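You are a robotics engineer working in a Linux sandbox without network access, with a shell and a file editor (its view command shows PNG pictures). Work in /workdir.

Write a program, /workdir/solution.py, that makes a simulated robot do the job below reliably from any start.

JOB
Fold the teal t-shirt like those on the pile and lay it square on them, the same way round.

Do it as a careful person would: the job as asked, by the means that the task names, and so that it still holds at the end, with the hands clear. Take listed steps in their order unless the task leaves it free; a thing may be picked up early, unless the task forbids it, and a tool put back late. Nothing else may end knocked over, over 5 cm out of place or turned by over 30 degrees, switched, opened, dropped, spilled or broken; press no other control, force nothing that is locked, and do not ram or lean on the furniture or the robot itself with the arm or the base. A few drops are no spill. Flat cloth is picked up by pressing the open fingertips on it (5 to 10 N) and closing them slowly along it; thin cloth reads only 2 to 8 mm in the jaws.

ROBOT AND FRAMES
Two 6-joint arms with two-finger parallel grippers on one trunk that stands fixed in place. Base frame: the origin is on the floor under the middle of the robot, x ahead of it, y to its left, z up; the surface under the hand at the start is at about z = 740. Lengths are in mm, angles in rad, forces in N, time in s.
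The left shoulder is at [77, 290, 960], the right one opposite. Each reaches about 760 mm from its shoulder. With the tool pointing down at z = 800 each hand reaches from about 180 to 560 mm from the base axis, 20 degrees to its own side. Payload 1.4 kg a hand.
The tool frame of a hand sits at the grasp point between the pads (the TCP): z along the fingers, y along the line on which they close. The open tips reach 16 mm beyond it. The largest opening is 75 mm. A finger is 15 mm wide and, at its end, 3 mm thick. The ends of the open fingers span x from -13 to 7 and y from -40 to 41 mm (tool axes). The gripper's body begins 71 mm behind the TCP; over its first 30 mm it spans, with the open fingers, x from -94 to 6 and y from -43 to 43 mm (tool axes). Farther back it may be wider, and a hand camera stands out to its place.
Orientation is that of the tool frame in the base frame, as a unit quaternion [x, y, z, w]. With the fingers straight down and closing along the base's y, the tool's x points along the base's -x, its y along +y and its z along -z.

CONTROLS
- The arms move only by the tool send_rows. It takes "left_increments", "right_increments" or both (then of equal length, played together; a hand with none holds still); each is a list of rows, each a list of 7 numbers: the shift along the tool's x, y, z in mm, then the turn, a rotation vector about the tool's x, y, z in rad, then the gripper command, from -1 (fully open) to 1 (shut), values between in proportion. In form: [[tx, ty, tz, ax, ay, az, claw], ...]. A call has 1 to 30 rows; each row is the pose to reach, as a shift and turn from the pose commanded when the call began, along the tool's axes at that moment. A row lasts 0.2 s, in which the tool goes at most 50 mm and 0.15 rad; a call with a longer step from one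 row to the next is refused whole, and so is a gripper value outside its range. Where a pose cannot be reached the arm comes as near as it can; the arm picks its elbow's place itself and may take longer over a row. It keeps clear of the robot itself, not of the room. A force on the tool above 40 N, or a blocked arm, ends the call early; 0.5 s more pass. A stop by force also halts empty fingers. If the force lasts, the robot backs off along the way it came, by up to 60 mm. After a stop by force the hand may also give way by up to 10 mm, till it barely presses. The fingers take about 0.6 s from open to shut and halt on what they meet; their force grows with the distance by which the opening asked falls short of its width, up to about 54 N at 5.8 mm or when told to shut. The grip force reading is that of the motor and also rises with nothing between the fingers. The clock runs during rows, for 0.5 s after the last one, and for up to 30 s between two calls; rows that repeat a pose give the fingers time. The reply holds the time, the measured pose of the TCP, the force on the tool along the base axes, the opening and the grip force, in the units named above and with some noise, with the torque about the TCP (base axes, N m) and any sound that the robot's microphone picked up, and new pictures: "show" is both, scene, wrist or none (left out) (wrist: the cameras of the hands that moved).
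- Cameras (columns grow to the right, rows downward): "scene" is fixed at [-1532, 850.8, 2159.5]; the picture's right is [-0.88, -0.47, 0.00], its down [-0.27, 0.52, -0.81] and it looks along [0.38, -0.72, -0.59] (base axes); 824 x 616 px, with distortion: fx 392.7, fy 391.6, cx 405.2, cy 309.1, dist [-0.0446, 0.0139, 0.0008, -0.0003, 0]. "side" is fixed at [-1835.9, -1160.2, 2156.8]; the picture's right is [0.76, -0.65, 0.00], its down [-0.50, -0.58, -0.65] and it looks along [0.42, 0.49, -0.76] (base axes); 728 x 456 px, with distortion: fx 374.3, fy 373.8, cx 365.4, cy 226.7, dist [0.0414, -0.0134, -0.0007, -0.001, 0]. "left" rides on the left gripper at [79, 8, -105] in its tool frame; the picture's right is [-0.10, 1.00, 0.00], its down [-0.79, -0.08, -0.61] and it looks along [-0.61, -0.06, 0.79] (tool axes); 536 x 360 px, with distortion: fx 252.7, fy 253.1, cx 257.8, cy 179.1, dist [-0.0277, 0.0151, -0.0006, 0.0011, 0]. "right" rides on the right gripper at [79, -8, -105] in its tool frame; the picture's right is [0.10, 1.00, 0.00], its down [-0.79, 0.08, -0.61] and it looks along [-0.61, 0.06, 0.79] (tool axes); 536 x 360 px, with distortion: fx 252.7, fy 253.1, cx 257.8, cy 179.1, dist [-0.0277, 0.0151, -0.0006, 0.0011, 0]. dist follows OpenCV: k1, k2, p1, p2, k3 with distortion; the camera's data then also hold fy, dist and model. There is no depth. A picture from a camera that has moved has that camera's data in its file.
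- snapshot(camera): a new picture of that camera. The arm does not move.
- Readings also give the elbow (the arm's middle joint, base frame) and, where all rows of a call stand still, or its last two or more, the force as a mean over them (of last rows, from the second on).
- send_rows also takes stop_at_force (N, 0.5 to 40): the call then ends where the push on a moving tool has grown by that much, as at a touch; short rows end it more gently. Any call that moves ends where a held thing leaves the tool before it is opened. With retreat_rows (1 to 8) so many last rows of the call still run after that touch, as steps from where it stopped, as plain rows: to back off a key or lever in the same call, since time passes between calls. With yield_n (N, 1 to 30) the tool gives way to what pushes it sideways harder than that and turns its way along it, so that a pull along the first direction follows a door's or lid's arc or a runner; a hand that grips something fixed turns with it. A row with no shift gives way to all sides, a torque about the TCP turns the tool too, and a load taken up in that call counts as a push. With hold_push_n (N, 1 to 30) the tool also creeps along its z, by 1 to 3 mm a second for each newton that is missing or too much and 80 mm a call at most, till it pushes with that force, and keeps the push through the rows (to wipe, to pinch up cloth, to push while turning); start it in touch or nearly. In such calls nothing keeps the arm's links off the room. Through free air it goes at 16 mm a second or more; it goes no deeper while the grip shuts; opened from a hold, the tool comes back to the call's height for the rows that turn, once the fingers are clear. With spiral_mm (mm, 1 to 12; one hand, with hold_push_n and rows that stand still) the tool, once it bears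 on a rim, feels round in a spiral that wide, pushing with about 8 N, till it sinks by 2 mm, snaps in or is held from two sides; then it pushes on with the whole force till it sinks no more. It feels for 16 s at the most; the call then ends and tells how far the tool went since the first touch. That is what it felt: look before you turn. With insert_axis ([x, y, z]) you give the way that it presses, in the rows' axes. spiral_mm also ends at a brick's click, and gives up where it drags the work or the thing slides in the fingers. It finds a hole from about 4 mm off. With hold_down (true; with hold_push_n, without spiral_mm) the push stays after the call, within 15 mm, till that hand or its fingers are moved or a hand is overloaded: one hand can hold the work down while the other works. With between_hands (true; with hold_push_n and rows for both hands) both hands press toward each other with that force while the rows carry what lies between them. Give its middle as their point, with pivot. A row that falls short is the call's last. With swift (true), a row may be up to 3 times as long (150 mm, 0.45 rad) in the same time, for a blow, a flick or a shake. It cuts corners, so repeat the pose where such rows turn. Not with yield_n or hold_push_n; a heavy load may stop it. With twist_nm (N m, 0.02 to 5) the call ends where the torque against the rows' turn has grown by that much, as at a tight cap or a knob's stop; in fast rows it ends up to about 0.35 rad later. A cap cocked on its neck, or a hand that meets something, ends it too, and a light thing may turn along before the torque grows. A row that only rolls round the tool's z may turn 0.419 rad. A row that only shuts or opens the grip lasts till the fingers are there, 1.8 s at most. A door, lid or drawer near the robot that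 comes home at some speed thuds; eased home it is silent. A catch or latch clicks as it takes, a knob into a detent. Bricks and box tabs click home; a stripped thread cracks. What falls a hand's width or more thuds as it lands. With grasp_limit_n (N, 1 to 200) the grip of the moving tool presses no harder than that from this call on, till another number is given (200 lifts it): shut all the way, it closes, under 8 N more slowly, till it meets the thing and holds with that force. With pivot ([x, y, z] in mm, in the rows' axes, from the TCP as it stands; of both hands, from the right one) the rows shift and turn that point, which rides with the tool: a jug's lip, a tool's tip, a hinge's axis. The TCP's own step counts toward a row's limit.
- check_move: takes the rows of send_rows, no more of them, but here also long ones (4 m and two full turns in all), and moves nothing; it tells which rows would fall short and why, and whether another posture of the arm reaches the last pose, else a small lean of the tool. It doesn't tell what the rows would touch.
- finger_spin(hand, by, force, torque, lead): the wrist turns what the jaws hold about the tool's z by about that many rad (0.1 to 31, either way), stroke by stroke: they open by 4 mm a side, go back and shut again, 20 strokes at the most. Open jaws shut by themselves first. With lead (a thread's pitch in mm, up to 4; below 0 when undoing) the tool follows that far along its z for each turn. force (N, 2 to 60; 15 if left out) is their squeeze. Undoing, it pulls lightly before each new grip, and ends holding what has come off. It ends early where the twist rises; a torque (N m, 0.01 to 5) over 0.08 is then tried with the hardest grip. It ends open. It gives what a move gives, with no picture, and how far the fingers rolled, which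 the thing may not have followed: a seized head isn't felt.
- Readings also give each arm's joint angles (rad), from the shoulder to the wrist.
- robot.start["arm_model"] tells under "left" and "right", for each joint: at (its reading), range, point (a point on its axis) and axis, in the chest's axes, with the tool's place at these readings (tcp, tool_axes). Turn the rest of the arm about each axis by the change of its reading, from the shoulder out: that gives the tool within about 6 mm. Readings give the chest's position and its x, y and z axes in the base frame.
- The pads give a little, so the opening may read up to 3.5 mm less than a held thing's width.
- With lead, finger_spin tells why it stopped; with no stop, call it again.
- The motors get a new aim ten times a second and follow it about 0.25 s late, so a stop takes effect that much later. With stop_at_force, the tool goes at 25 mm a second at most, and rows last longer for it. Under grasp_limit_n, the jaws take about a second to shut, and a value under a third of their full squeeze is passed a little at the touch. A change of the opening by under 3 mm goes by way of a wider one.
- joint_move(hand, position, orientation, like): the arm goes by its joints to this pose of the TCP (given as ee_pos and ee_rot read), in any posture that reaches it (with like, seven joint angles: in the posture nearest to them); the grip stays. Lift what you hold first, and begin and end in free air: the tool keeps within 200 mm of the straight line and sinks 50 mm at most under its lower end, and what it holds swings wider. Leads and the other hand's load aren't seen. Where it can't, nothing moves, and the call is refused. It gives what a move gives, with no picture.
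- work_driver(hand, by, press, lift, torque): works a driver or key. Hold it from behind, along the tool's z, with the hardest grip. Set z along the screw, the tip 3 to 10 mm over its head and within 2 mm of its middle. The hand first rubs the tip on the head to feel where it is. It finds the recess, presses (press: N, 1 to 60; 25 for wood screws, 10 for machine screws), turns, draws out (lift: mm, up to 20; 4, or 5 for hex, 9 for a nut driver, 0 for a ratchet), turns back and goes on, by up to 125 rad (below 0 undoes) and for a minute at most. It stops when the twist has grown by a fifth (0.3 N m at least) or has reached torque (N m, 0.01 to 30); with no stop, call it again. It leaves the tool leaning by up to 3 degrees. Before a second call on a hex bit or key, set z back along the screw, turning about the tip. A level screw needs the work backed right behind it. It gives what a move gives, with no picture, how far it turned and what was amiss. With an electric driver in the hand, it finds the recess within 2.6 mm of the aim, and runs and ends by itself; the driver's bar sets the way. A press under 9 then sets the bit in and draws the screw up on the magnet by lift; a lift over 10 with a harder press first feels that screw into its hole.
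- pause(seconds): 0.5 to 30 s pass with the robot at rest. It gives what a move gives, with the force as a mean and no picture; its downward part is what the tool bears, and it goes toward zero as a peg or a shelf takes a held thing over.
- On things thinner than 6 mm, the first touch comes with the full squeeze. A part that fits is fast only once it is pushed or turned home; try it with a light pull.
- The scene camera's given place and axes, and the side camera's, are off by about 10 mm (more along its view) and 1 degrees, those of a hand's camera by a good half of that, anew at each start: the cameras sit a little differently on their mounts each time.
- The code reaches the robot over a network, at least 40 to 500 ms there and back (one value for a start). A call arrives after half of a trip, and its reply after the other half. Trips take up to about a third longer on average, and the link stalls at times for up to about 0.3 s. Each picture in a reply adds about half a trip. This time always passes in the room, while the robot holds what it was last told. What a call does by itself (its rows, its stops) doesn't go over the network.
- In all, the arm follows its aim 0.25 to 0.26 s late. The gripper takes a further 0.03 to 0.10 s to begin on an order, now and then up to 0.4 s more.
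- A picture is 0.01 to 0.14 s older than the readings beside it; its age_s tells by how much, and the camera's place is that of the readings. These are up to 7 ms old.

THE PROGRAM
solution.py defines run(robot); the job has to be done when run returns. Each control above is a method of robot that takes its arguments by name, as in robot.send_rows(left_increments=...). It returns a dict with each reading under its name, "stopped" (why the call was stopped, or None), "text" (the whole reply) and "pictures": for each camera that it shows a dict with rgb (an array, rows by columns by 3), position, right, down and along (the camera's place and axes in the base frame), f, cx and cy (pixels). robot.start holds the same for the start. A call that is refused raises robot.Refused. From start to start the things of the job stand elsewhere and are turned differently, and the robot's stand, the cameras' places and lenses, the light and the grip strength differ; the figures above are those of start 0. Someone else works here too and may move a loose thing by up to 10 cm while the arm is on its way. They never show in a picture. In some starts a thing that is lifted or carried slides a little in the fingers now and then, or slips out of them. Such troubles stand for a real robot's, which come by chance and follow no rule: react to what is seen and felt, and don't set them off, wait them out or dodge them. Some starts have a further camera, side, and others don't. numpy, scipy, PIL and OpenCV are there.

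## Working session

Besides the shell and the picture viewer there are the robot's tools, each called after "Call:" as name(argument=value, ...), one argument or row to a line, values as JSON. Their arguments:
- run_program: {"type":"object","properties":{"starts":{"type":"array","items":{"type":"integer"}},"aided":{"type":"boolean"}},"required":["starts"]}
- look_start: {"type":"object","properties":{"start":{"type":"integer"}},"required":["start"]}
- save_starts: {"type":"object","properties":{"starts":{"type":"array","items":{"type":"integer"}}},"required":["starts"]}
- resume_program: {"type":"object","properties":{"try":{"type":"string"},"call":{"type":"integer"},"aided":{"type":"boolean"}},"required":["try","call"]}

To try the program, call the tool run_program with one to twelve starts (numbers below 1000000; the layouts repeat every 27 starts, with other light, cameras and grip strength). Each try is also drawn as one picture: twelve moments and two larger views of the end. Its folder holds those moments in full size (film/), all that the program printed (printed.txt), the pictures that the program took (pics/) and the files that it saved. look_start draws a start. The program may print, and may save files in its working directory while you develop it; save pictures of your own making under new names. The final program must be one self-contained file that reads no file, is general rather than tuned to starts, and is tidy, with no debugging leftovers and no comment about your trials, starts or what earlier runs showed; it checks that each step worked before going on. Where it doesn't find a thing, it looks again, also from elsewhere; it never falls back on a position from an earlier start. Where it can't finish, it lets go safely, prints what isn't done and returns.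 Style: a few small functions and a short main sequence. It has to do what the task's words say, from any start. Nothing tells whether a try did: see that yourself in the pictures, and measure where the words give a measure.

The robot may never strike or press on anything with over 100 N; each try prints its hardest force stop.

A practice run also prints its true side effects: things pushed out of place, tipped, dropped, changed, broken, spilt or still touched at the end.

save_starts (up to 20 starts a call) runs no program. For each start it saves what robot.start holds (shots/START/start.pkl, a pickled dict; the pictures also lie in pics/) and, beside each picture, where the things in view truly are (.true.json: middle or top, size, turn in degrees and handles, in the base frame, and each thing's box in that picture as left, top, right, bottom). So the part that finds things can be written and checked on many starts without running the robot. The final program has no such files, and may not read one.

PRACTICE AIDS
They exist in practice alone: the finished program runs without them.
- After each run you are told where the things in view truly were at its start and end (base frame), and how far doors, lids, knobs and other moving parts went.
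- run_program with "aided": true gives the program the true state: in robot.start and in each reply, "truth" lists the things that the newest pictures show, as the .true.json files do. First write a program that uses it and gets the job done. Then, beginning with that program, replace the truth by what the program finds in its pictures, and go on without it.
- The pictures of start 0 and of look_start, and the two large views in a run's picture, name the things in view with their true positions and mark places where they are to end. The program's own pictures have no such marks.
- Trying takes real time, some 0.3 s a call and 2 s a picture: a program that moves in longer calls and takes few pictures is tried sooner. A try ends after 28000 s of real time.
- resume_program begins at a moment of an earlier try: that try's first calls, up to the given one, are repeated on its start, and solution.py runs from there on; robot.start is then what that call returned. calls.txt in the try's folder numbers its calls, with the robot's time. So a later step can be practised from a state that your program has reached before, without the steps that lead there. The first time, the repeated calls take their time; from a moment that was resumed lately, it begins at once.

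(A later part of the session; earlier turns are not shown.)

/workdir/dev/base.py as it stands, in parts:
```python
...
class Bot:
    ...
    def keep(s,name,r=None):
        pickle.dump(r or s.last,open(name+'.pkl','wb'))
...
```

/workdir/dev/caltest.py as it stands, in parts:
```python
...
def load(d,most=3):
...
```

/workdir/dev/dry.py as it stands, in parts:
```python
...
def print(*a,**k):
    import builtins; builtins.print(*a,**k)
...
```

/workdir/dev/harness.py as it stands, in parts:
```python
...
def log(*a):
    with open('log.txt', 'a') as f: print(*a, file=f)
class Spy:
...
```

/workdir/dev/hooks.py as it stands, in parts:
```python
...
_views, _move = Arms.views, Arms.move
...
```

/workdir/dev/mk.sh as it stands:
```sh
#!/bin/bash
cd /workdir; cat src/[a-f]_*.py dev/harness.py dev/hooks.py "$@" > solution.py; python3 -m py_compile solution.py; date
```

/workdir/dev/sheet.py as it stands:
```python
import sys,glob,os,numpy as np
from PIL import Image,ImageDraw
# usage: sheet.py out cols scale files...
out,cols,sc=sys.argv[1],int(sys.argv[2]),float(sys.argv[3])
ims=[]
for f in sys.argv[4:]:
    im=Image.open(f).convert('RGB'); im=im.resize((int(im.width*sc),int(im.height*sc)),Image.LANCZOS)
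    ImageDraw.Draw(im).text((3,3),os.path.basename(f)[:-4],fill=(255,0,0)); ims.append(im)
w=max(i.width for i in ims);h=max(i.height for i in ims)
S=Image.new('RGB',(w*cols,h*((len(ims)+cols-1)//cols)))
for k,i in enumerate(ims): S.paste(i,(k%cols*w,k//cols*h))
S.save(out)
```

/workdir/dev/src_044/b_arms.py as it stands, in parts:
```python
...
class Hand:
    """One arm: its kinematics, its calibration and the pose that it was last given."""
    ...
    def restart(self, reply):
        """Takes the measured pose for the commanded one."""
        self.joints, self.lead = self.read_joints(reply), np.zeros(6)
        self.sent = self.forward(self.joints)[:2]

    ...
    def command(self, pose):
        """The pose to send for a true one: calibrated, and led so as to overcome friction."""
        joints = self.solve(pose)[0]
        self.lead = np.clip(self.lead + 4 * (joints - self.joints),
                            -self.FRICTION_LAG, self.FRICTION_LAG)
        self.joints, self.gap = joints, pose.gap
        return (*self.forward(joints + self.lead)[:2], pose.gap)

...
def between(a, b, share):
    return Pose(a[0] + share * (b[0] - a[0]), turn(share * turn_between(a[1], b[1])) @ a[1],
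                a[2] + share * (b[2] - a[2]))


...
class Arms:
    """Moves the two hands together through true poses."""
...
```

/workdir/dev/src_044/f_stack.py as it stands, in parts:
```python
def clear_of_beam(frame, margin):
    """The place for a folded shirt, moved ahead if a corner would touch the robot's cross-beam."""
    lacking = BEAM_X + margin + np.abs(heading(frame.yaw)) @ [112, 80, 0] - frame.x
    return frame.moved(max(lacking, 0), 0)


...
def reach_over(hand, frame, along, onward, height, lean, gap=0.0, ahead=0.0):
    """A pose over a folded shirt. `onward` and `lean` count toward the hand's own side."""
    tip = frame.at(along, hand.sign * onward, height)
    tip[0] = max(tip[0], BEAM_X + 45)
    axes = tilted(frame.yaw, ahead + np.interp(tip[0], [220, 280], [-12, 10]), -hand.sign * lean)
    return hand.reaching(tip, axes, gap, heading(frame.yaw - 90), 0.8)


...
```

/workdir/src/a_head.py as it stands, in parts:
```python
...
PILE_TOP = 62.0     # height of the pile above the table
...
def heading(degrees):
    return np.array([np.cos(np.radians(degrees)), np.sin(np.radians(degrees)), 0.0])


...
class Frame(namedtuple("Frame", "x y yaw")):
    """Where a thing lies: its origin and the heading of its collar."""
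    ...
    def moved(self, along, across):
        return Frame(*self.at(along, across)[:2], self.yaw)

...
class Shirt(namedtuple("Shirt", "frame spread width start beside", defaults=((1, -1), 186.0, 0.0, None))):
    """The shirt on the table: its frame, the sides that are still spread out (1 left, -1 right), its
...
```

View /workdir/dev/s.png

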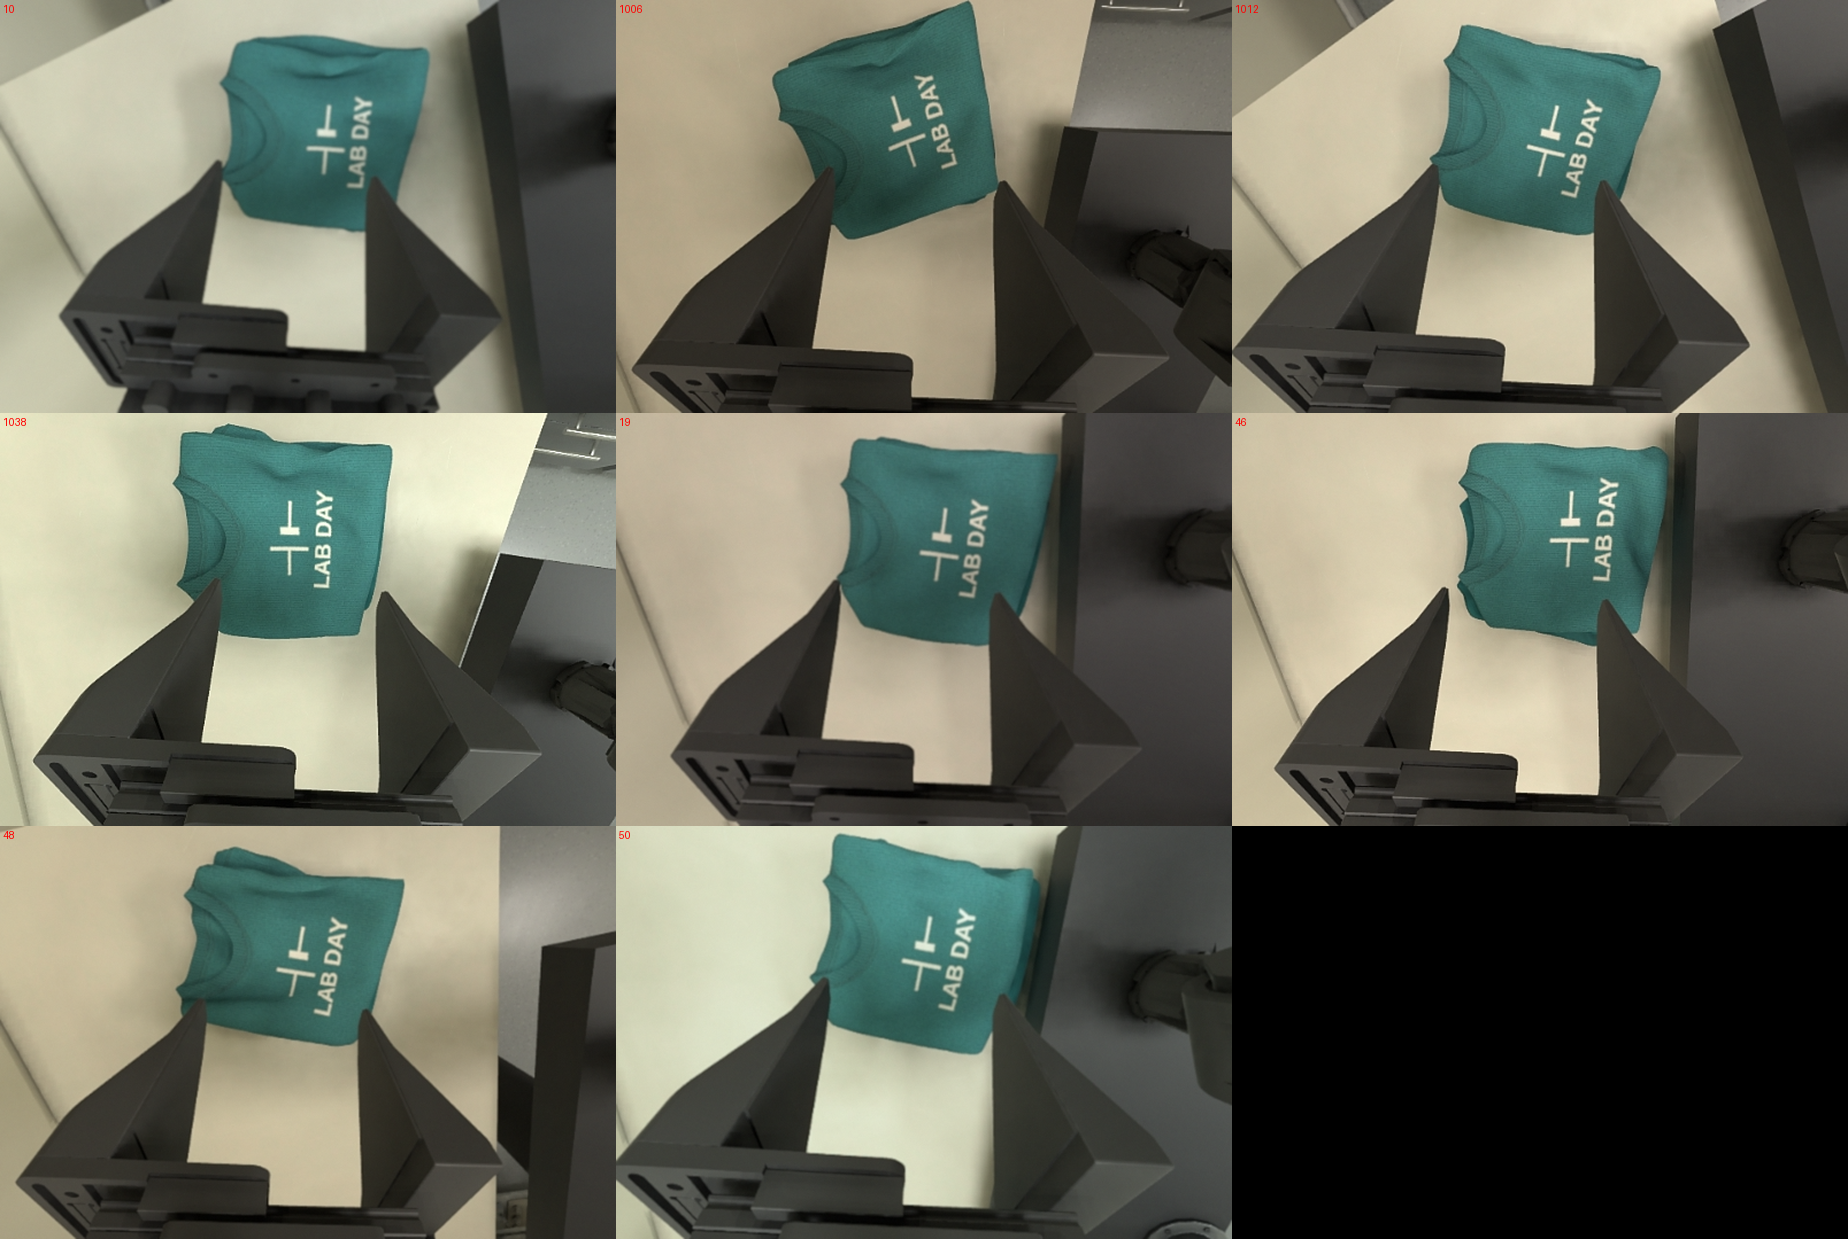

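```bash
cd /workdir && cat > dev/x8.py <<'EOF'
# pile disturbance in logged runs
import sys,re,glob,numpy as np,json
for r in sys.argv[1:]:
    try: L=open(r+'/log.txt').read()
    except Exception: continue
    if '> check_stack' not in L: continue
    k=int(r.split('start')[1].strip('/'))%27
    T={round(t['centre'][2]):t for f in glob.glob(f'/workdir/shots/{k}/**/*.true.json',recursive=True) for j in [json.load(open(f))] for t in (j if isinstance(j,list) else j.get('things',[])) if t['name'].startswith('folded')}
    P={}
    for c,y in re.findall(r"pile (\[.*\]) (\S+)",L[L.index('> check_stack'):]): c=eval(c); P.setdefault(min(T,key=lambda z:abs(z-c[2])),(c,float(y)))
    pile=re.findall(r"< find_pile \['right', '\[(.*?)\]",L); loc=re.findall(r"< locate \['\[(.*?)\]', \[\], ([\d.]+), ([\d.]+)",L)
    if not pile or not loc: continue
    p=np.array(pile[-1].split(),float); f=np.array(loc[-1][0].split(),float); a=np.radians(f[2]); m=f[:2]+(float(loc[-1][2])+445)/2*np.array([np.cos(a),np.sin(a)])
    a=np.radians(p[2]); A=np.array([[np.cos(a),np.sin(a)],[-np.sin(a),np.cos(a)]])
    d=[(round(P[z][0][0]-T[z]['centre'][0]),round(P[z][0][1]-T[z]['centre'][1]),round(P[z][1]-T[z]['yaw'])) for z in sorted(P,reverse=True)]
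    print(r[5:].ljust(15),'pile',p.round(),'shirt',(A@(m-p[:2])).round(),round(f[2]-p[2]),'w',loc[-1][1],d,'***' if len(d)>1 and np.hypot(*d[1][:2])>5 else '')
EOF
python3 dev/x8.py runs/0[2-5]*; sed -n '/> lay_on_pile/,$p' runs/057_start46/log.txt | cut -c1-220
```

```text
021_start0      pile [ 397. -392.   19.] shirt [267. 320.] -17 w 168.7 [] 
021_start20     pile [ 438. -433.   22.] shirt [256. 353.] -24 w 183.4 [] 
021_start3      pile [ 467. -345.  -13.] shirt [  0. 353.] 16 w 198.0 [] 
024_start0      pile [ 399. -391.   19.] shirt [274. 316.] -20 w 169.4 [] 
024_start13     pile [ 355. -412.  -32.] shirt [-44. 444.] 31 w 189.2 [] 
024_start19     pile [ 291. -315.  -10.] shirt [210. 347.] 11 w 174.9 [] 
024_start20     pile [ 437. -433.   22.] shirt [261. 350.] -25 w 177.8 [] 
024_start21     pile [ 433. -467.  -17.] shirt [-19. 491.] 15 w 163.5 [] 
024_start23     pile [ 274. -312.   -4.] shirt [254. 325.] 4 w 185.4 [] 
024_start24     pile [ 439. -332.   24.] shirt [225. 235.] -29 w 188.6 [] 
024_start3      pile [ 470. -344.  -13.] shirt [ 13. 334.] 11 w 191.3 [] 
030_start13     pile [ 355. -413.  -32.] shirt [-180.  314.] 26 w 208.6 [] 
030_start15     pile [ 305. -433.    8.] shirt [102. 367.] -10 w 205.9 [] 
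030_start16     pile [ 394. -318.  -11.] shirt [-48. 260.] 8 w 194.5 [] 
030_start20     pile [ 438. -435.   22.] shirt [109. 366.] -28 w 186.4 [] 
030_start21     pile [ 433. -470.  -18.] shirt [-161.  387.] 20 w 177.6 [] 
030_start22     pile [ 412. -397.   28.] shirt [151. 302.] -31 w 191.2 [] 
030_start23     pile [ 276. -312.   -4.] shirt [ 68. 266.] 2 w 206.1 [] 
030_start24     pile [ 441. -330.   24.] shirt [ 82. 262.] -29 w 201.2 [] 
030_start3      pile [ 470. -343.  -13.] shirt [-129.  270.] 9 w 201.7 [] 
030_start7      pile [ 334. -419.   18.] shirt [132. 340.] -18 w 194.7 [] 
031_start0      pile [ 399. -393.   19.] shirt [ 24. 249.] 0 w 184.4 [] 
032_start10     pile [ 333. -371.  -23.] shirt [  6. 244.] 3 w 192.9 [] 
032_start11     pile [ 370. -405.    2.] shirt [  2. 242.] 1 w 191.7 [] 
032_start14     pile [ 380. -399.   -2.] shirt [ -4. 243.] 1 w 188.7 [] 
032_start17     pile [ 379. -379.   26.] shirt [ 40. 221.] -3 w 190.9 [] 
032_start19     pile [ 294. -318.  -12.] shirt [ -8. 247.] 2 w 190.7 [] 
032_start2      pile [ 398. -470.    7.] shirt [  8. 242.] 2 w 189.1 [] 
032_start4      pile [ 351. -374.    5.] shirt [  5. 253.] 4 w 193.1 [] 
032_start5      pile [ 375. -403.  -25.] shirt [  9. 233.] 2 w 193.0 [] 
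032_start6      pile [ 342. -414.  -20.] shirt [  6. 235.] 2 w 202.7 [] 
032_start8      pile [ 320. -417.  -10.] shirt [ -4. 241.] 2 w 192.1 [] 
032_start9      pile [ 453. -338.    1.] shirt [ -8. 241.] -1 w 194.8 [] 
033_start28     pile [ 388. -378.   22.] shirt [ 25. 237.] 0 w 194.2 [] 
033_start30     pile [ 470. -343.  -12.] shirt [  9. 247.] 8 w 199.8 [] 
033_start31     pile [ 352. -375.    6.] shirt [ -1. 252.] 1 w 191.8 [] 
033_start32     pile [ 375. -402.  -25.] shirt [ 10. 233.] 2 w 195.6 [] 
033_start40     pile [ 359. -413.  -32.] shirt [ 15. 248.] 6 w 200.2 [] 
033_start43     pile [ 397. -318.  -10.] shirt [  4. 250.] 2 w 199.0 [] 
033_start46     pile [ 296. -318.  -11.] shirt [-10. 245.] -1 w 196.0 [] 
033_start50     pile [ 278. -308.   -2.] shirt [ 10. 251.] 0 w 190.6 [] 
033_start51     pile [ 452. -319.   25.] shirt [  2. 251.] -2 w 200.6 [] 
033_start53     pile [ 385. -328.    0.] shirt [-10. 245.] 0 w 190.5 [] 
039_start1002   pile [ 472. -342.  -12.] shirt [ 10. 268.] 2 w 203.8 [(-1, -11, 4), (0, 0, 1), (0, 0, 0)] 
039_start1004   pile [ 375. -402.  -25.] shirt [ 10. 255.] 2 w 195.2 [(-1, -3, 1), (0, 0, 0), (0, 0, 0)] 
039_start1006   pile [ 355. -420.   19.] shirt [ 71. 256.] -1 w 191.6 [(2, -8, 0), (0, 0, 0), (0, 0, 0)] 
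039_start1010   pile [ 370. -406.    3.] shirt [ 19. 261.] 1 w 194.3 [(1, -9, -1), (0, -1, 0), (0, 0, 0)] 
039_start1012   pile [ 358. -412.  -32.] shirt [  8. 257.] 3 w 191.0 [(-5, -9, 0), (0, 0, 0), (0, 0, 0)] 
039_start1015   pile [ 398. -318.  -10.] shirt [ 14. 262.] 1 w 206.3 [(-1, -10, 2), (0, 0, 0), (0, -1, 0)] 
039_start1017   pile [ 322. -396.  -11.] shirt [ 17. 259.] 0 w 192.4 [(0, -3, 1), (0, 0, 0), (0, 0, 0)] 
039_start1020   pile [ 452. -470.  -16.] shirt [  8. 249.] 2 w 197.4 [(-3, -14, 3), (0, -1, 0), (0, -1, 0)] 
039_start1024   pile [ 354. -407.   -5.] shirt [ 21. 262.] 2 w 193.1 [(-1, -14, 0), (0, -1, 0), (0, 0, 0)] 
039_start1025   pile [ 383. -328.   -0.] shirt [ 10. 257.] 1 w 181.2 [(1, -4, 0)] 
039_start32     pile [ 375. -402.  -25.] shirt [  9. 260.] 2 w 200.8 [(0, 0, 0), (0, 0, 0), (0, 0, 0)] 
039_start57     pile [ 473. -342.  -12.] shirt [  9. 264.] 3 w 205.4 [(-1, -9, 4), (0, 0, 1), (0, 0, 0)] 
043_start1006   pile [ 356. -420.   19.] shirt [ 60. 250.] 0 w 189.8 [(1, -3, 0), (0, 0, 0), (0, 0, 0)] 
043_start44     pile [ 379. -378.   26.] shirt [ 67. 252.] -2 w 192.4 [(2, -2, 0), (0, 0, 0)] 
043_start46     pile [ 296. -318.  -11.] shirt [ 19. 263.] 0 w 200.8 [(0, 0, 0), (0, 0, 0), (0, 0, 0)] 
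043_start50     pile [ 279. -307.   -2.] shirt [ 29. 252.] -6 w 190.2 [(0, -8, 1), (0, 0, 0), (0, 0, 0)] 
057_start10     pile [ 333. -371.  -23.] shirt [  7. 264.] 0 w 192.2 [(14, 9, -3), (10, 24, -13), (-4, -5, 4)] ***
057_start1006   pile [ 356. -420.   19.] shirt [ 61. 251.] 0 w 193.5 [(8, 5, -1), (-4, 23, -10), (-2, -6, 3)] ***
057_start1012   pile [ 358. -412.  -32.] shirt [  6. 258.] 1 w 189.8 [(-3, -6, -1), (0, 0, 0), (0, 0, 0)] 
057_start1038   pile [ 418. -407.    7.] shirt [ 16. 254.] 0 w 198.2 [(1, -6, 0), (0, 0, 0), (0, 0, 0)] 
057_start19     pile [ 294. -318.  -11.] shirt [ 12. 262.] -3 w 197.2 [(-2, -9, 1), (0, 0, 0), (0, 0, 0)] 
057_start46     pile [ 296. -318.  -11.] shirt [  5. 258.] -1 w 194.0 [(13, 4, 0), (4, 28, -10), (-4, -6, 3)] ***
057_start48     pile [ 453. -468.  -16.] shirt [  7. 256.] 1 w 182.2 [(-1, -8, -1), (0, 0, 0), (0, 0, 0)] 
057_start50     pile [ 279. -307.   -2.] shirt [ 30. 261.] -3 w 193.5 [(1, -4, -1), (0, 0, 0), (0, 0, 0)] 
> lay_on_pile
> find_pile
[67] send_rows t=158.3 real 4 l:[376.0, 308.3, 938.1] F[1.7, 0.4, -0.1] w74.4 r:[372.3, -377.6, 1020.9] F[2.1, 0.3, 0.9] w74.9
       find_pile r aim [ 375. -385. 1010.] err [-0.8  0.6 -4.2] l aim [380. 300. 920.] err [-3.7  2.8 -0.7]
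[68] send_rows t=160.7 real 4 l:[375.9, 308.4, 938.1] F[1.4, 0.6, -0.9] w74.4 r:[290.8, -309.6, 1025.7] F[1.7, -0.4, 0.8] w74.9
       find_pile r aim [ 296.9 -314.6 1010. ] err [-2.4 -2.6  1.4] l aim [380. 300. 920.] err [-3.7  2.8 -0.7]
< find_pile ['right', '[ 296.4 -317.6  -10.8]']
[69] send_rows t=165.4 real 4 r:[366.2, 35.7, 875.4] F[-2.9, -3.0, -0.5] w65.0
       lay_on_pile r aim [368.8  30.3 860. ] err [-0.2  2.4  0.2]
> take_edge
[70] send_rows t=167.1 real 3 r:[357.8, 8.6, 801.1] F[1.7, 2.3, -0.5] w65.0
       take_edge r aim [364.1   7.4 792.8] err [-3.9 -2.2 -7.3]
    fit edge_shift ['[ -0.5 -10.2]', 'miss[2.4 8.1 8.6]']
[71] send_rows t=168.5 real 6 r:[356.3, -1.9, 784.1] F[2.0, 1.9, -1.0] w65.0
       take_edge r aim [363.6  -2.8 774.8] err [-4.9 -2.4 -6.7]
> press
[72] send_rows t=170.5 real 25 r:[359.2, 0.7, 764.3] F[-0.5, 0.3, 1.4] w65.0
       press r aim [363.6  -2.8 744.8] err [-1.6 -0.4  3.9]
[73] send_rows t=171.8 real 21 r:[359.0, 0.3, 762.0] F[-0.6, 0.1, 5.6] w65.0
       press r aim [363.6  -2.8 737.8] err [-1.2 -0.1  8.8]
< press {'r': 5.0}
[74] send_rows t=174.9 real 66 r:[357.0, -8.6, 761.8] F[0.2, -0.1, 12.8] w8.0
       take_edge r aim [363.3  -4.4 735. ] err [-3.8 -8.1 11.1]
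< take_edge {'r': '[ -0.5 -10.2   0. ]'}
[75] send_rows t=176.1 real 31 r:[359.2, 1.3, 776.1] F[0.0, -0.2, -2.1] w8.0
       lay_on_pile r aim [363.2   2.9 765. ] err [-1.8 -4.8 -4.4]
[76] send_rows t=181.4 real 124 r:[282.1, -376.2, 833.4] F[1.0, 0.8, 1.9] w7.6
       swing r aim [ 288.8 -377.2  820. ] err [-3.2  4.  -2.2]
[77] send_rows t=182.7 real 31 r:[281.5, -376.2, 833.9] F[0.8, 1.1, -0.3] w30.4
       lay_on_pile r aim [ 288.8 -377.2  822. ] err [-3.5  3.5 -3.8]
[78] send_rows t=184.8 real 20 r:[282.6, -405.0, 909.0] F[-0.3, -1.7, -1.7] w30.4
       lay_on_pile r aim [ 284.1 -401.8  892. ] err [ 2.6 -1.9  1.2]
> check_stack
[79] send_rows t=189.2 real 10 l:[375.3, 308.6, 939.1] F[0.8, -0.1, 0.7] w74.4 r:[291.7, -306.6, 1023.9] F[0.7, -0.8, -1.6] w74.8
       check_stack r aim [ 296.  -312.5 1010. ] err [-0.4 -1.6 -0.1] l aim [380. 300. 920.] err [-4.4  3.7  0.1]
    truth {'centre': [286.0, -317.0, 816.0], 'corners': [[348.0, -430.0, 802.0], [389.0, -224.0, 806.0], [218.0, -207.0, 823.0], [180.0, -384.0, 832.0]], 'top_z': 856.0}
    pile [307.0, -310.0, 792.0] -103.0
    pile [307.0, -297.0, 771.0] -112.0
    pile [294.0, -322.0, 750.0] -101.0
< check_stack None
[80] send_rows t=193.6 real 3 r:[335.7, -330.3, 925.3] F[0.6, 0.8, 1.0] w0.0
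       smooth r aim [ 344.2 -326.7  912. ] err [-4.8 -2.2 -2.4]
[81] send_rows t=197.8 real 19 r:[348.2, -436.0, 903.0] F[0.3, 1.0, -0.8] w0.0
       smooth r aim [ 349.1 -434.6  887. ] err [3.  0.1 0.2]
[82] send_rows t=203.3 real 21 r:[215.5, -408.4, 902.5] F[0.1, 0.7, -1.2] w0.0
       smooth r aim [ 210.  -404.9  887. ] err [ 2.9 -1.7 -0.8]
> check_stack
[83] send_rows t=207.7 real 4 l:[375.1, 308.9, 939.4] F[0.4, 0.5, 0.0] w74.4 r:[286.9, -303.7, 1023.8] F[0.1, -0.7, -1.0] w74.6
       check_stack r aim [ 292.4 -311.8 1010. ] err [-1.9  0.6 -0.5] l aim [380. 300. 920.] err [-4.3  3.7  0.6]
    truth {'centre': [281.0, -327.0, 814.0], 'corners': [[367.0, -436.0, 808.0], [381.0, -232.0, 810.0], [207.0, -221.0, 827.0], [174.0, -395.0, 810.0]], 'top_z': 841.0}
    pile [307.0, -310.0, 792.0] -103.0
    pile [307.0, -297.0, 771.0] -112.0
    pile [294.0, -322.0, 750.0] -101.0
< check_stack None
< lay_on_pile None
```

```bash
cd /workdir && cat dev/u5.py dev/u4.py dev/v2.py dev/replay.py; for r in runs/04[5-9]_start1026; do echo $r; cat $r/printed.txt | cut -c1-250 | head -30; done
```

```text
import re
def main(robot):
    arms=Arms(robot); L,R=arms.hands
    arms.move({L:[stand_by(L)],R:[Pose(np.array([420,-150,920.]),pointing(0),45)]})
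    P=[]
    def mv(self,routes,*a,**k):
        P.extend(routes.get(R,[]))
    Arms.move=mv; Arms.push=lambda s,h:7; Arms.holds=lambda s,h:True; Hand.pose=property(lambda h:P[-1])
    globals().update(edge_shift=lambda *a:np.zeros(3),locate=lambda a,s:s)
    def te(arms,shirt,grips,span,bite,height):
        p,w=grips[R]; P.append(Pose(p.tip+(span/2-9)*w-8*UP,p.axes,span))
    globals()['take_edge']=te
    for pile in [(274,-312,-4),(284,-314,-13),(299,-431,8),(316,-399,-12),(372,-325,-1),(433,-467,-17),(437,-433,22),(439,-332,24),(470,-345,-13),(355,-412,-32),(410,-397,27),(343,-419,18)]:
      for dx,dy in ((-15,20),(20,20)):
        P.clear(); pile=Frame(*pile); s=Shirt(Frame(222,0,0),(),200,219)
        s=bring_near(arms,s,R,pile)
        s=s._replace(frame=Frame(np.clip(pile.x,345,390)-332+dx,-60+dy,0))
        try: lay_on_pile(arms,s,R,pile)
        except Trouble as t: log('TR',pile,t); continue
        tcp,ax=R.sent; rows=[[*(ax.T@(q.tip-TIP*q.axes[:,2]-tcp)).tolist(),*(ax.T@turn_between(ax,q.axes)).tolist(),0.0] for q in P]
        t=robot.check_move(right_increments=rows)['text']
        log('CHK',tuple(pile),dx,len(rows),[(int(r),P[int(r)-1].tip.round().tolist(),w[:60]) for r,w in re.findall(r'row (\d+)([^;]*;[^;]*)',t)][:4] or t[:80])
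PILE0 = Frame(398.6, -390.9, 18.9)
SPAN, BITE = 65, 25
def middle_of(shirt):
    return Frame(*shirt.frame.at((shirt.start + 445) / 2, 0)[:2], shirt.frame.yaw)
def mix(a, b, s): return Frame(*(np.array(a) + s * (np.array(b) - np.array(a))))
def slide(arms, hand, shirt, goal):
    now = middle_of(shirt)
    a = hand.reaching(now.at(-45, 0, 12), tilted(now.yaw, 20), 60, heading(now.yaw - 90))
    b = Pose(goal.at(-45, 0, 12), turn(np.radians(goal.yaw - now.yaw) * UP) @ a.axes, 60)
    arms.move({hand: [raised(a, 100), raised(a, 35)], arms.left: [Pose(np.array([400, 330, 900.]), pointing(-80, 58), OPEN)]})
    depth = press(arms, {hand: a}, 5)[hand]
    arms.move({hand: [raised(b, -depth)]}, step=16, rest=1); snap(arms, 'slid')
    arms.move({hand: [raised(b, 25), raised(b, 70)]})
    return locate(arms, shirt._replace(frame=Frame(*goal.at(-(shirt.start + 445) / 2, 0)[:2], goal.yaw)))
def put_on(arms, hand, shirt, pile):
    now, half = middle_of(shirt), shirt.width / 2
    def at(frame, out, height, lean, gap=0):
        return hand.reaching(frame.at(0, hand.sign * out, height), tilted(frame.yaw, 20, -hand.sign * lean), gap, heading(frame.yaw), 0.8)
    edge = at(now, -half, 0, -5)
    arms.move({hand: [raised(edge, 130, SPAN)], arms.left: [Pose(np.array([400, 300, 900.]), pointing(-85, 58), OPEN)]})
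    take_edge(arms, shirt, {hand: (edge, heading(now.yaw + hand.sign * 90))}, SPAN, BITE, 10)
    arms.move({hand: [at(now, BITE + 3 - half, 25, -5)]}, step=20)
    check_grips(arms, [hand])
    tall = shirt.width + 8
    arms.move({hand: [at(now, 45 - half, 90, 0), at(now, 70 - half, 150, 0)]}, step=24); snap(arms, 'f1')
    near = Frame(*pile.at(0, -hand.sign * 150)[:2], pile.yaw)
    arms.move({hand: [at(now, 90 - half, tall, 5), at(now, 130 - half, tall, 10), at(mix(now, near, 0.6), 20, 160, 20)], arms.left: [Pose(np.array([400, 160, 900.]), pointing(-85, 58), OPEN)] * 3}, step=28); snap(arms, 'f2')
    arms.move({hand: [at(near, 20, 150, 20), at(pile, -70, 160, 20)]}, step=24); snap(arms, 'g2')
    arms.move({hand: [at(pile, -10, 150, 25)]}, step=24); snap(arms, 'g3')
    end = half - BITE + 8
    arms.move({hand: [at(pile, end - 25, 62 + 50, 25), at(pile, end, 62 + 15, 25)]}, step=18); snap(arms, 'g4')
    arms.move({hand: [raised(hand.pose, 2, 30)]}, rows=3)
    arms.move({hand: [at(pile, end + 25, 62 + 40, 25, 30), at(pile, end + 25, 62 + 90, 10, 30)]}, step=14); snap(arms, 'g5')
def main(robot):
    arms, shirt = begin(robot, '/workdir/runs/024_start0/mark_pack.pkl')
    pile = PILE0
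    shirt = slide(arms, arms.right, shirt, Frame(385, -30, 0))
    mark(arms, 'slid', shirt=[tuple(shirt.frame), *shirt[1:]])
    put_on(arms, arms.right, shirt, pile)
    try: check_stack(arms, arms.right, pile)
    finally:
        keep(arms.move({arms.right: [arms.right.reaching(pile.at(-60, -170, 170), pointing(pile.yaw + 35, 20), OPEN)]}, look=True), 'side')
_press2=press
def press(arms,poses,force=7.0):
    hard=len(poses)==1 and next(iter(poses.values())).tip[0]<250
    return _press2(arms,poses,13.0 if hard else force)
import pickle,glob,sys,re
exec(''.join(open(f).read() for f in sorted(glob.glob('/workdir/src/[a-f]_*.py'))))
np.set_printoptions(precision=1,suppress=True,linewidth=220)
class FH:
    def __init__(s,sign): s.sign=sign
    def camera(s,v): return v.picture
class FA: left,right=FH(1),FH(-1); hands=(left,right)
def view(f):
    cam,rgb,side=pickle.load(open(f,'rb')); c=cv2.imread(f.rsplit('/',1)[0]+f'/pics/000_{side}.png')[...,::-1].reshape(-1,3)
    return View(getattr(FA,side),None,Camera(*cam),(rgb*(TABLE_RGB/np.median(c[c[:,0]>=np.percentile(c[:,0],85)],axis=0))).astype(np.float32))
Q=[]
look_down=lambda *a: view(Q.pop(0) if len(Q)>1 else Q[0])
num=lambda s:np.array(s.split(),float)
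if __name__=='__main__':
  for r in sys.argv[1:]:
    L=open(r+'/log.txt').read()
    if '> bring_to_pile' not in L: continue
    i=L.index('> bring_to_pile'); m=re.findall(r"< locate \['\[(.*?)\]', \[\], ([\d.]+), ([\d.]+)",L[:i])[-1]; s=Shirt(Frame(*num(m[0])),(),float(m[1]),float(m[2]))
    F=sorted(glob.glob(r+'/v*_r.pkl')); F=F[[('find_pile' in f) for f in F].index(True):]
    import itertools
    G=[(k,list(g)) for k,g in itertools.groupby(F,lambda f:f.split('/')[-1][4:-6])]
    old=[num(x) for x in re.findall(r"< find_pile \['right', '\[(.*?)\]",L)]; out=[]
    try:
      for k,g in G:
        Q[:]=g
        if k=='find_pile': pile=find_pile(FA,s)[1]; out.append(f'pile {np.array(pile)-old.pop(0)}')
        if k=='locate':
            goal=clear_of_beam(Frame(*pile.at(0,252)[:2],pile.yaw),25); s=locate(FA,s._replace(beside=pile,frame=Frame(*goal.at(-(s.start+445)/2,0)[:2],goal.yaw))); out.append(f'shirt {pile.local(s.middle.at(0,0))} {s.frame.yaw-pile.yaw:.0f} w{s.width:.0f}')
        if k=='check_stack': Q[:]=g[-1:]; check_stack(FA,FA.right,pile); out.append('ok')
    except Trouble as t: out.append(t)
    print(r[5:],*out)
runs/045_start1026
clock: 192.7
left_ee_pos: [376.8, 301.8, 933.9]
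left_ee_rot: [0.024, 1.0, -0.009, 0.008]
left_wrist_force: [0.5, 0.3, -0.2]
left_moment: [-0.02, -0.08, -0.01]
left_gripper_width: 75.2
left_grasp_force: 0.1
left_joint angles: [-0.009, 0.337, 0.0, 1.611, 1.18, 1.552, -0.056]
left_elbow: [166.8, 301.6, 1209.3]
right_ee_pos: [504.1, -488.6, 898.9]
right_ee_rot: [-0.174, 0.941, 0.192, 0.216]
right_wrist_force: [1.8, -0.8, -0.5]
right_moment: [-0.05, 0.01, -0.04]
right_gripper_width: 0.0
right_grasp_force: 38.7
right_joint angles: [-0.532, 0.955, 0.0, 0.778, 1.325, 0.991, -0.873]
right_elbow: [262.2, -420.2, 1113.7]
right joints allow a turn about the tool's z of: [2.967, -1.047]
chest position: [-0.2, 0.0, 960.0]
chest axes: [[1.0, 0.0, 0.0], [0.0, 1.0, 0.0], [0.0, 0.0, 1.0]]
runs/046_start1026
clock: 198.3
left_ee_pos: [376.6, 301.8, 934.0]
left_ee_rot: [0.024, 1.0, -0.009, 0.008]
left_wrist_force: [0.5, 0.3, -0.2]
left_moment: [-0.02, -0.08, -0.01]
left_gripper_width: 75.2
left_grasp_force: 0.1
left_joint angles: [-0.009, 0.337, 0.0, 1.611, 1.18, 1.552, -0.056]
left_elbow: [166.8, 301.6, 1209.3]
right_ee_pos: [359.1, -536.8, 899.2]
right_ee_rot: [-0.152, 0.972, 0.165, 0.07]
right_wrist_force: [0.7, 0.1, -1.1]
right_moment: [-0.01, -0.02, -0.04]
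right_gripper_width: 0.0
right_grasp_force: 38.7
right_joint angles: [-0.712, 0.71, 0.0, 1.196, 1.401, 1.251, -1.049]
right_elbow: [205.2, -426.2, 1161.7]
right joints allow a turn about the tool's z of: [3.142, -0.873]
chest position: [-0.2, 0.0, 960.0]
chest axes: [[1.0, 0.0, 0.0], [0.0, 1.0, 0.0], [0.0, 0.0, 1.0]]
runs/047_start1026
{'right_ee_pos': [313.8, -82.5, 783.8], 'right_ee_rot': [-0.159, 0.98, -0.022, 0.12], 'right_wrist_force': [0.1, 0.2, -1.4], 'right_moment': [-0.03, -0.04, -0.03], 'right_gripper_width': 7.7, 'right_grasp_force': 38.5, 'right_joint angles': [0.742, 0
runs/048_start1026
{'right_ee_pos': [427.0, -461.0, 835.6], 'right_ee_rot': [-0.15, 0.964, 0.21, 0.065], 'right_wrist_force': [-2.6, 2.4, 0.4], 'right_moment': [0.0, 0.01, -0.07], 'right_gripper_width': 7.4, 'right_grasp_force': 37.0, 'right_joint angles': [-0.504, 0.8
runs/049_start1026
{'right_ee_pos': [431.9, -482.0, 903.8], 'right_ee_rot': [-0.154, 0.968, 0.181, 0.082], 'right_wrist_force': [3.1, -2.2, 0.2], 'right_moment': [0.0, -0.03, 0.01], 'right_gripper_width': 29.6, 'right_grasp_force': 0.0, 'right_joint angles': [-0.531, 0
```

```bash
cd /workdir && sed -n '74,78p' runs/057_start46/calls.txt | cut -c1-600; ls runs/057_start46 runs/057_start46/film runs/048_start1026/film; cat runs/048_start1026/solution.py; python3 -c "
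import json,glob
for f in sorted(glob.glob('shots/19/**/*.true.json',recursive=True))[:2]:
    j=json.load(open(f))
    for t in (j if isinstance(j,list) else j.get('things',[])): print(t)
"
```

```text
74 174.9 s send_rows
75 176.1 s send_rows
76 181.4 s send_rows
77 182.7 s send_rows
78 184.8 s send_rows
runs/048_start1026/film:
00_178s.png
01_178s.png
02_178s.png
03_178s.png
04_178s.png
05_178s.png
06_185s.png
07_185s.png
08_185s.png
09_185s.png
10_185s.png
11_185s.png

runs/057_start46:
calls.txt
film
film.png
log.txt
mark_pack.pkl
pics
printed.txt
solution.py
v01_survey_l.pkl
v01_survey_l.png
v02_survey_r.pkl
v02_survey_r.png
v03_survey_l.pkl
v03_survey_l.png
v04_survey_r.pkl
v04_survey_r.png
v05_survey_l.pkl
v05_survey_l.png
v06_survey_r.pkl
v06_survey_r.png
v07_take_edge_l.pkl
v07_take_edge_l.png
v08_take_edge_r.pkl
v08_take_edge_r.png
v09_locate_l.pkl
v09_locate_l.png
v10_locate_r.pkl
v10_locate_r.png
v11_locate_l.pkl
v11_locate_l.png
v12_locate_r.pkl
v12_locate_r.png
v13_take_edge_r.pkl
v13_take_edge_r.png
v14_take_edge_l.pkl
v14_take_edge_l.png
v15_locate_l.pkl
v15_locate_l.png
v16_locate_r.pkl
v16_locate_r.png
v17_locate_l.pkl
v17_locate_l.png
v18_locate_r.pkl
v18_locate_r.png
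v19_take_edge_l.pkl
v19_take_edge_l.png
v20_take_edge_r.pkl
v20_take_edge_r.png
v21_locate_r.pkl
v21_locate_r.png
v22_locate_l.pkl
v22_locate_l.png
v23_find_pile_r.pkl
v23_find_pile_r.png
v24_find_pile_l.pkl
v24_find_pile_l.png
v25_find_pile_r.pkl
v25_find_pile_r.png
v26_find_pile_l.pkl
v26_find_pile_l.png
v27_locate_r.pkl
v27_locate_r.png
v28_locate_l.pkl
v28_locate_l.png
v29_find_pile_r.pkl
v29_find_pile_r.png
v30_find_pile_l.pkl
v30_find_pile_l.png
v31_find_pile_r.pkl
v31_find_pile_r.png
v32_find_pile_l.pkl
v32_find_pile_l.png
v33_take_edge_r.pkl
v33_take_edge_r.png
v34_check_stack_r.pkl
v34_check_stack_r.png
v35_check_stack_l.pkl
v35_check_stack_l.png
v36_check_stack_r.pkl
v36_check_stack_r.png
v37_check_stack_l.pkl
v37_check_stack_l.png

runs/057_start46/film:
00_0s.png
01_15s.png
02_34s.png
03_51s.png
04_64s.png
05_81s.png
06_97s.png
07_118s.png
08_139s.png
09_158s.png
10_189s.png
11_208s.png
def run(robot):
    print({k: v for k, v in robot.start.items() if k.startswith("right_")})
{'name': 'teal t-shirt', 'centre': [438.0, 126.0, 742.0], 'corners': [[271.0, -106.0, 742.0], [627.0, -77.0, 743.0], [467.0, 402.0, 743.0], [165.0, 210.0, 742.0]], 'top_z': 748.0, 'box': [32, -7, 380, 247]}
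{'name': 'folded teal t-shirt', 'centre': [294.0, -314.0, 792.0], 'size': [189.0, 229.0, 21.0], 'yaw': -103.0, 'tilt': 0, 'foot_top_z': [782.0, 802.0]}
{'name': 'folded teal t-shirt', 'centre': [303.0, -325.0, 771.0], 'size': [189.0, 229.0, 21.0], 'yaw': -102.0, 'tilt': 0, 'foot_top_z': [758.0, 783.0], 'box': [-20, 142, -3, 178]}
{'name': 'folded teal t-shirt', 'centre': [298.0, -316.0, 750.0], 'size': [189.0, 229.0, 21.0], 'yaw': -104.0, 'tilt': 0, 'foot_top_z': [738.0, 762.0], 'box': [-20, 112, 7, 167]}
{'name': 'teal t-shirt', 'centre': [438.0, 126.0, 742.0], 'corners': [[271.0, -106.0, 742.0], [627.0, -77.0, 743.0], [467.0, 402.0, 743.0], [165.0, 210.0, 742.0]], 'top_z': 748.0, 'box': [247, -10, 541, 239]}
{'name': 'folded teal t-shirt', 'centre': [294.0, -314.0, 792.0], 'size': [189.0, 229.0, 21.0], 'yaw': -103.0, 'tilt': 0, 'foot_top_z': [782.0, 802.0], 'box': [-23, -9, 143, 130]}
{'name': 'folded teal t-shirt', 'centre': [303.0, -325.0, 771.0], 'size': [189.0, 229.0, 21.0], 'yaw': -102.0, 'tilt': 0, 'foot_top_z': [758.0, 783.0], 'box': [140, -7, 148, 122]}
{'name': 'folded teal t-shirt', 'centre': [298.0, -316.0, 750.0], 'size': [189.0, 229.0, 21.0], 'yaw': -104.0, 'tilt': 0, 'foot_top_z': [738.0, 762.0], 'box': [145, -7, 163, 114]}
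```

```bash
cd /workdir && cat > dev/w1.py <<'EOF'
import re
RUN='/workdir/runs/057_start46'
def held(robot):
    L=open(RUN+'/log.txt').read(); num=lambda s:np.array(s.split(),float)
    d=pickle.load(open(RUN+'/mark_pack.pkl','rb')); arms=Arms.__new__(Arms)
    arms.robot,arms.reply=Spy(robot,0),robot.start
    arms.hands=arms.left,arms.right=Hand.__new__(Hand),Hand.__new__(Hand)
    for h,v in zip(arms.hands,d['hands']): h.__dict__.update(v); h.restart(robot.start)
    pile=Frame(*num(re.findall(r"< find_pile \['right', '\[(.*?)\]",L)[-1])); m=re.findall(r"< locate \['\[(.*?)\]', \[\], ([\d.]+), ([\d.]+)",L)[-1]
    return arms,Shirt(Frame(*num(m[0])),(),float(m[1]),float(m[2])),pile
def full(arms):
    seen=set()
    for t in arms.robot.last.get('truth',[]):
        s=str({k:v for k,v in t.items() if k not in('box','name','size')})
        if s not in seen: seen.add(s); log('    T',s)
def main(robot):
    arms,shirt,pile=held(robot); hand=arms.right
    middle, goal, half = shirt.middle, clear_of_beam(pile.moved(3, 0), 10), shirt.width / 2
    edge, end = reach_over(hand, middle, 0, -half, 0, -5), half - 37
    ahead = max(0, np.degrees(np.arcsin(edge.axes[:, 2] @ heading(middle.yaw))) - 10)
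    def at(frame, *place): return reach_over(hand, frame, 0, *place, ahead=ahead)
    hand.command(at(middle,35-half,-5,-5)); hand.sent=hand.command(at(middle, 28 - half, 25, -5))[:2]
    over = [at(middle, 50 - half, 63, 0), at(middle, 90 - half, 101, 5),
            at(middle, half - 50, 115, 10), at(middle, half + 10, 115, 15)]
    onto = [at(goal, -90, PILE_TOP + 63, 20), at(goal, -30, PILE_TOP + 68, 25),
            at(goal, end - 20, PILE_TOP + 50, 25), at(goal, end, PILE_TOP + 18, 25)]
    keep(_move(arms,{hand:over},22,look=True),'c'); full(arms)
    last=over[-1]
    for p in onto:
        for s in (0.5,1):
            _move(arms,{hand:[between(last,p,s)]},22,look=True); full(arms)
        last=p
EOF
dev/mk.sh dev/w1.py
```

```text
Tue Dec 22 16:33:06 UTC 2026
```

Call:
resume_program(
  try="057_start46",
  call=75,
  aided=true,
)

```text
start 46: the program ran to its end; ended at 189 s after 9 calls; force stops 0; side effects: lw tee is still touched; picture: runs/058_start46/film.png
truly, at the start (base frame, mm): teal t-shirt middle [438.0, 126.0, 742.0]; folded teal t-shirt middle [294.0, -314.0, 792.0], turned -103.0 degrees; folded teal t-shirt middle [303.0, -325.0, 771.0], turned -102.0 degrees; folded teal t-shirt middle [298.0, -316.0, 750.0], turned -104.0 degrees
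truly, at the end (base frame, mm): teal t-shirt middle [288.0, -313.0, 818.0]; folded teal t-shirt middle [311.0, -309.0, 792.0], turned -101.0 degrees; folded teal t-shirt middle [308.0, -298.0, 771.0], turned -111.0 degrees; folded teal t-shirt middle [295.0, -322.0, 750.0], turned -101.0 degrees
```

```bash
cd /workdir && cp dev/final_044.py solution.py; cut -c1-230 runs/058_start46/log.txt; python3 dev/sheet.py dev/s.png 3 1.15 $(ls runs/058_start46/v*.png | tail -9)
```

```text
[1] send_rows t=179.0 real 47 r:[319.9, -175.4, 867.9] F[1.9, 0.1, -0.3] w7.8
    T {'centre': [316.0, -155.0, 805.0], 'corners': [[377.0, -220.0, 881.0], [430.0, -128.0, 742.0], [231.0, -114.0, 786.0], [233.0, -165.0, 755.0]], 'top_z': 892.0}
    T {'centre': [294.0, -314.0, 792.0], 'yaw': -103.0, 'tilt': 0, 'foot_top_z': [782.0, 802.0]}
    T {'centre': [303.0, -325.0, 771.0], 'yaw': -102.0, 'tilt': 0, 'foot_top_z': [758.0, 783.0]}
    T {'centre': [298.0, -316.0, 750.0], 'yaw': -104.0, 'tilt': 0, 'foot_top_z': [738.0, 762.0]}
[2] send_rows t=180.2 real 12 r:[315.4, -204.3, 873.5] F[1.6, 1.5, 0.0] w7.8
    T {'centre': [313.0, -181.0, 808.0], 'corners': [[373.0, -248.0, 885.0], [425.0, -143.0, 748.0], [243.0, -128.0, 779.0], [225.0, -175.0, 817.0]], 'top_z': 897.0}
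    T {'centre': [294.0, -314.0, 792.0], 'yaw': -103.0, 'tilt': 0, 'foot_top_z': [782.0, 802.0]}
    T {'centre': [303.0, -325.0, 771.0], 'yaw': -102.0, 'tilt': 0, 'foot_top_z': [758.0, 783.0]}
    T {'centre': [298.0, -316.0, 750.0], 'yaw': -104.0, 'tilt': 0, 'foot_top_z': [738.0, 762.0]}
[3] send_rows t=181.5 real 11 r:[310.8, -235.0, 877.9] F[2.2, -0.8, -0.5] w7.8
    T {'centre': [308.0, -206.0, 811.0], 'corners': [[368.0, -280.0, 887.0], [414.0, -158.0, 741.0], [228.0, -145.0, 756.0], [213.0, -196.0, 824.0]], 'top_z': 901.0}
    T {'centre': [294.0, -314.0, 792.0], 'yaw': -103.0, 'tilt': 0, 'foot_top_z': [782.0, 802.0]}
    T {'centre': [303.0, -325.0, 771.0], 'yaw': -102.0, 'tilt': 0, 'foot_top_z': [758.0, 783.0]}
    T {'centre': [298.0, -316.0, 750.0], 'yaw': -104.0, 'tilt': 0, 'foot_top_z': [738.0, 762.0]}
[4] send_rows t=182.7 real 14 r:[305.2, -262.7, 881.0] F[0.8, 0.2, -1.0] w7.8
    T {'centre': [307.0, -220.0, 818.0], 'corners': [[363.0, -308.0, 887.0], [410.0, -169.0, 752.0], [229.0, -155.0, 755.0], [218.0, -223.0, 836.0]], 'top_z': 904.0}
    T {'centre': [311.0, -309.0, 792.0], 'yaw': -101.0, 'tilt': 0, 'foot_top_z': [782.0, 802.0]}
    T {'centre': [308.0, -298.0, 771.0], 'yaw': -111.0, 'tilt': 0, 'foot_top_z': [758.0, 783.0]}
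    T {'centre': [295.0, -322.0, 750.0], 'yaw': -101.0, 'tilt': 0, 'foot_top_z': [738.0, 762.0]}
[5] send_rows t=183.9 real 11 r:[301.0, -293.9, 880.9] F[-2.2, 0.7, -1.8] w7.8
    T {'centre': [303.0, -240.0, 829.0], 'corners': [[358.0, -339.0, 883.0], [407.0, -173.0, 784.0], [229.0, -151.0, 779.0], [213.0, -251.0, 840.0]], 'top_z': 908.0}
    T {'centre': [311.0, -309.0, 792.0], 'yaw': -101.0, 'tilt': 0, 'foot_top_z': [782.0, 802.0]}
    T {'centre': [308.0, -298.0, 771.0], 'yaw': -111.0, 'tilt': 0, 'foot_top_z': [758.0, 783.0]}
    T {'centre': [295.0, -322.0, 750.0], 'yaw': -101.0, 'tilt': 0, 'foot_top_z': [738.0, 762.0]}
[6] send_rows t=185.2 real 11 r:[291.5, -326.5, 870.4] F[-1.9, 1.7, -1.5] w7.8
    T {'centre': [295.0, -268.0, 830.0], 'corners': [[349.0, -372.0, 871.0], [399.0, -192.0, 805.0], [220.0, -172.0, 802.0], [204.0, -285.0, 843.0]], 'top_z': 899.0}
    T {'centre': [311.0, -309.0, 792.0], 'yaw': -101.0, 'tilt': 0, 'foot_top_z': [782.0, 802.0]}
    T {'centre': [308.0, -298.0, 771.0], 'yaw': -111.0, 'tilt': 0, 'foot_top_z': [758.0, 783.0]}
    T {'centre': [295.0, -322.0, 750.0], 'yaw': -101.0, 'tilt': 0, 'foot_top_z': [738.0, 762.0]}
[7] send_rows t=186.4 real 12 r:[287.9, -361.2, 862.6] F[-0.6, 1.7, -1.1] w7.8
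    T {'centre': [291.0, -303.0, 827.0], 'corners': [[346.0, -407.0, 864.0], [394.0, -224.0, 816.0], [213.0, -208.0, 823.0], [201.0, -322.0, 834.0]], 'top_z': 890.0}
    T {'centre': [311.0, -309.0, 792.0], 'yaw': -101.0, 'tilt': 0, 'foot_top_z': [782.0, 802.0]}
    T {'centre': [308.0, -298.0, 771.0], 'yaw': -111.0, 'tilt': 0, 'foot_top_z': [758.0, 783.0]}
    T {'centre': [295.0, -322.0, 750.0], 'yaw': -101.0, 'tilt': 0, 'foot_top_z': [738.0, 762.0]}
[8] send_rows t=187.5 real 9 r:[284.9, -368.7, 847.7] F[-0.4, 1.5, 0.6] w7.8
    T {'centre': [289.0, -308.0, 822.0], 'corners': [[343.0, -414.0, 849.0], [393.0, -227.0, 818.0], [212.0, -210.0, 823.0], [198.0, -328.0, 824.0]], 'top_z': 880.0}
    T {'centre': [311.0, -309.0, 792.0], 'yaw': -101.0, 'tilt': 0, 'foot_top_z': [782.0, 802.0]}
    T {'centre': [308.0, -298.0, 771.0], 'yaw': -111.0, 'tilt': 0, 'foot_top_z': [758.0, 783.0]}
    T {'centre': [295.0, -322.0, 750.0], 'yaw': -101.0, 'tilt': 0, 'foot_top_z': [738.0, 762.0]}
[9] send_rows t=188.5 real 13 r:[283.4, -377.1, 834.3] F[0.1, 0.7, 1.7] w7.8
    T {'centre': [288.0, -313.0, 818.0], 'corners': [[341.0, -423.0, 836.0], [392.0, -232.0, 819.0], [213.0, -212.0, 824.0], [205.0, -352.0, 834.0]], 'top_z': 872.0}
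    T {'centre': [311.0, -309.0, 792.0], 'yaw': -101.0, 'tilt': 0, 'foot_top_z': [782.0, 802.0]}
    T {'centre': [308.0, -298.0, 771.0], 'yaw': -111.0, 'tilt': 0, 'foot_top_z': [758.0, 783.0]}
    T {'centre': [295.0, -322.0, 750.0], 'yaw': -101.0, 'tilt': 0, 'foot_top_z': [738.0, 762.0]}
```

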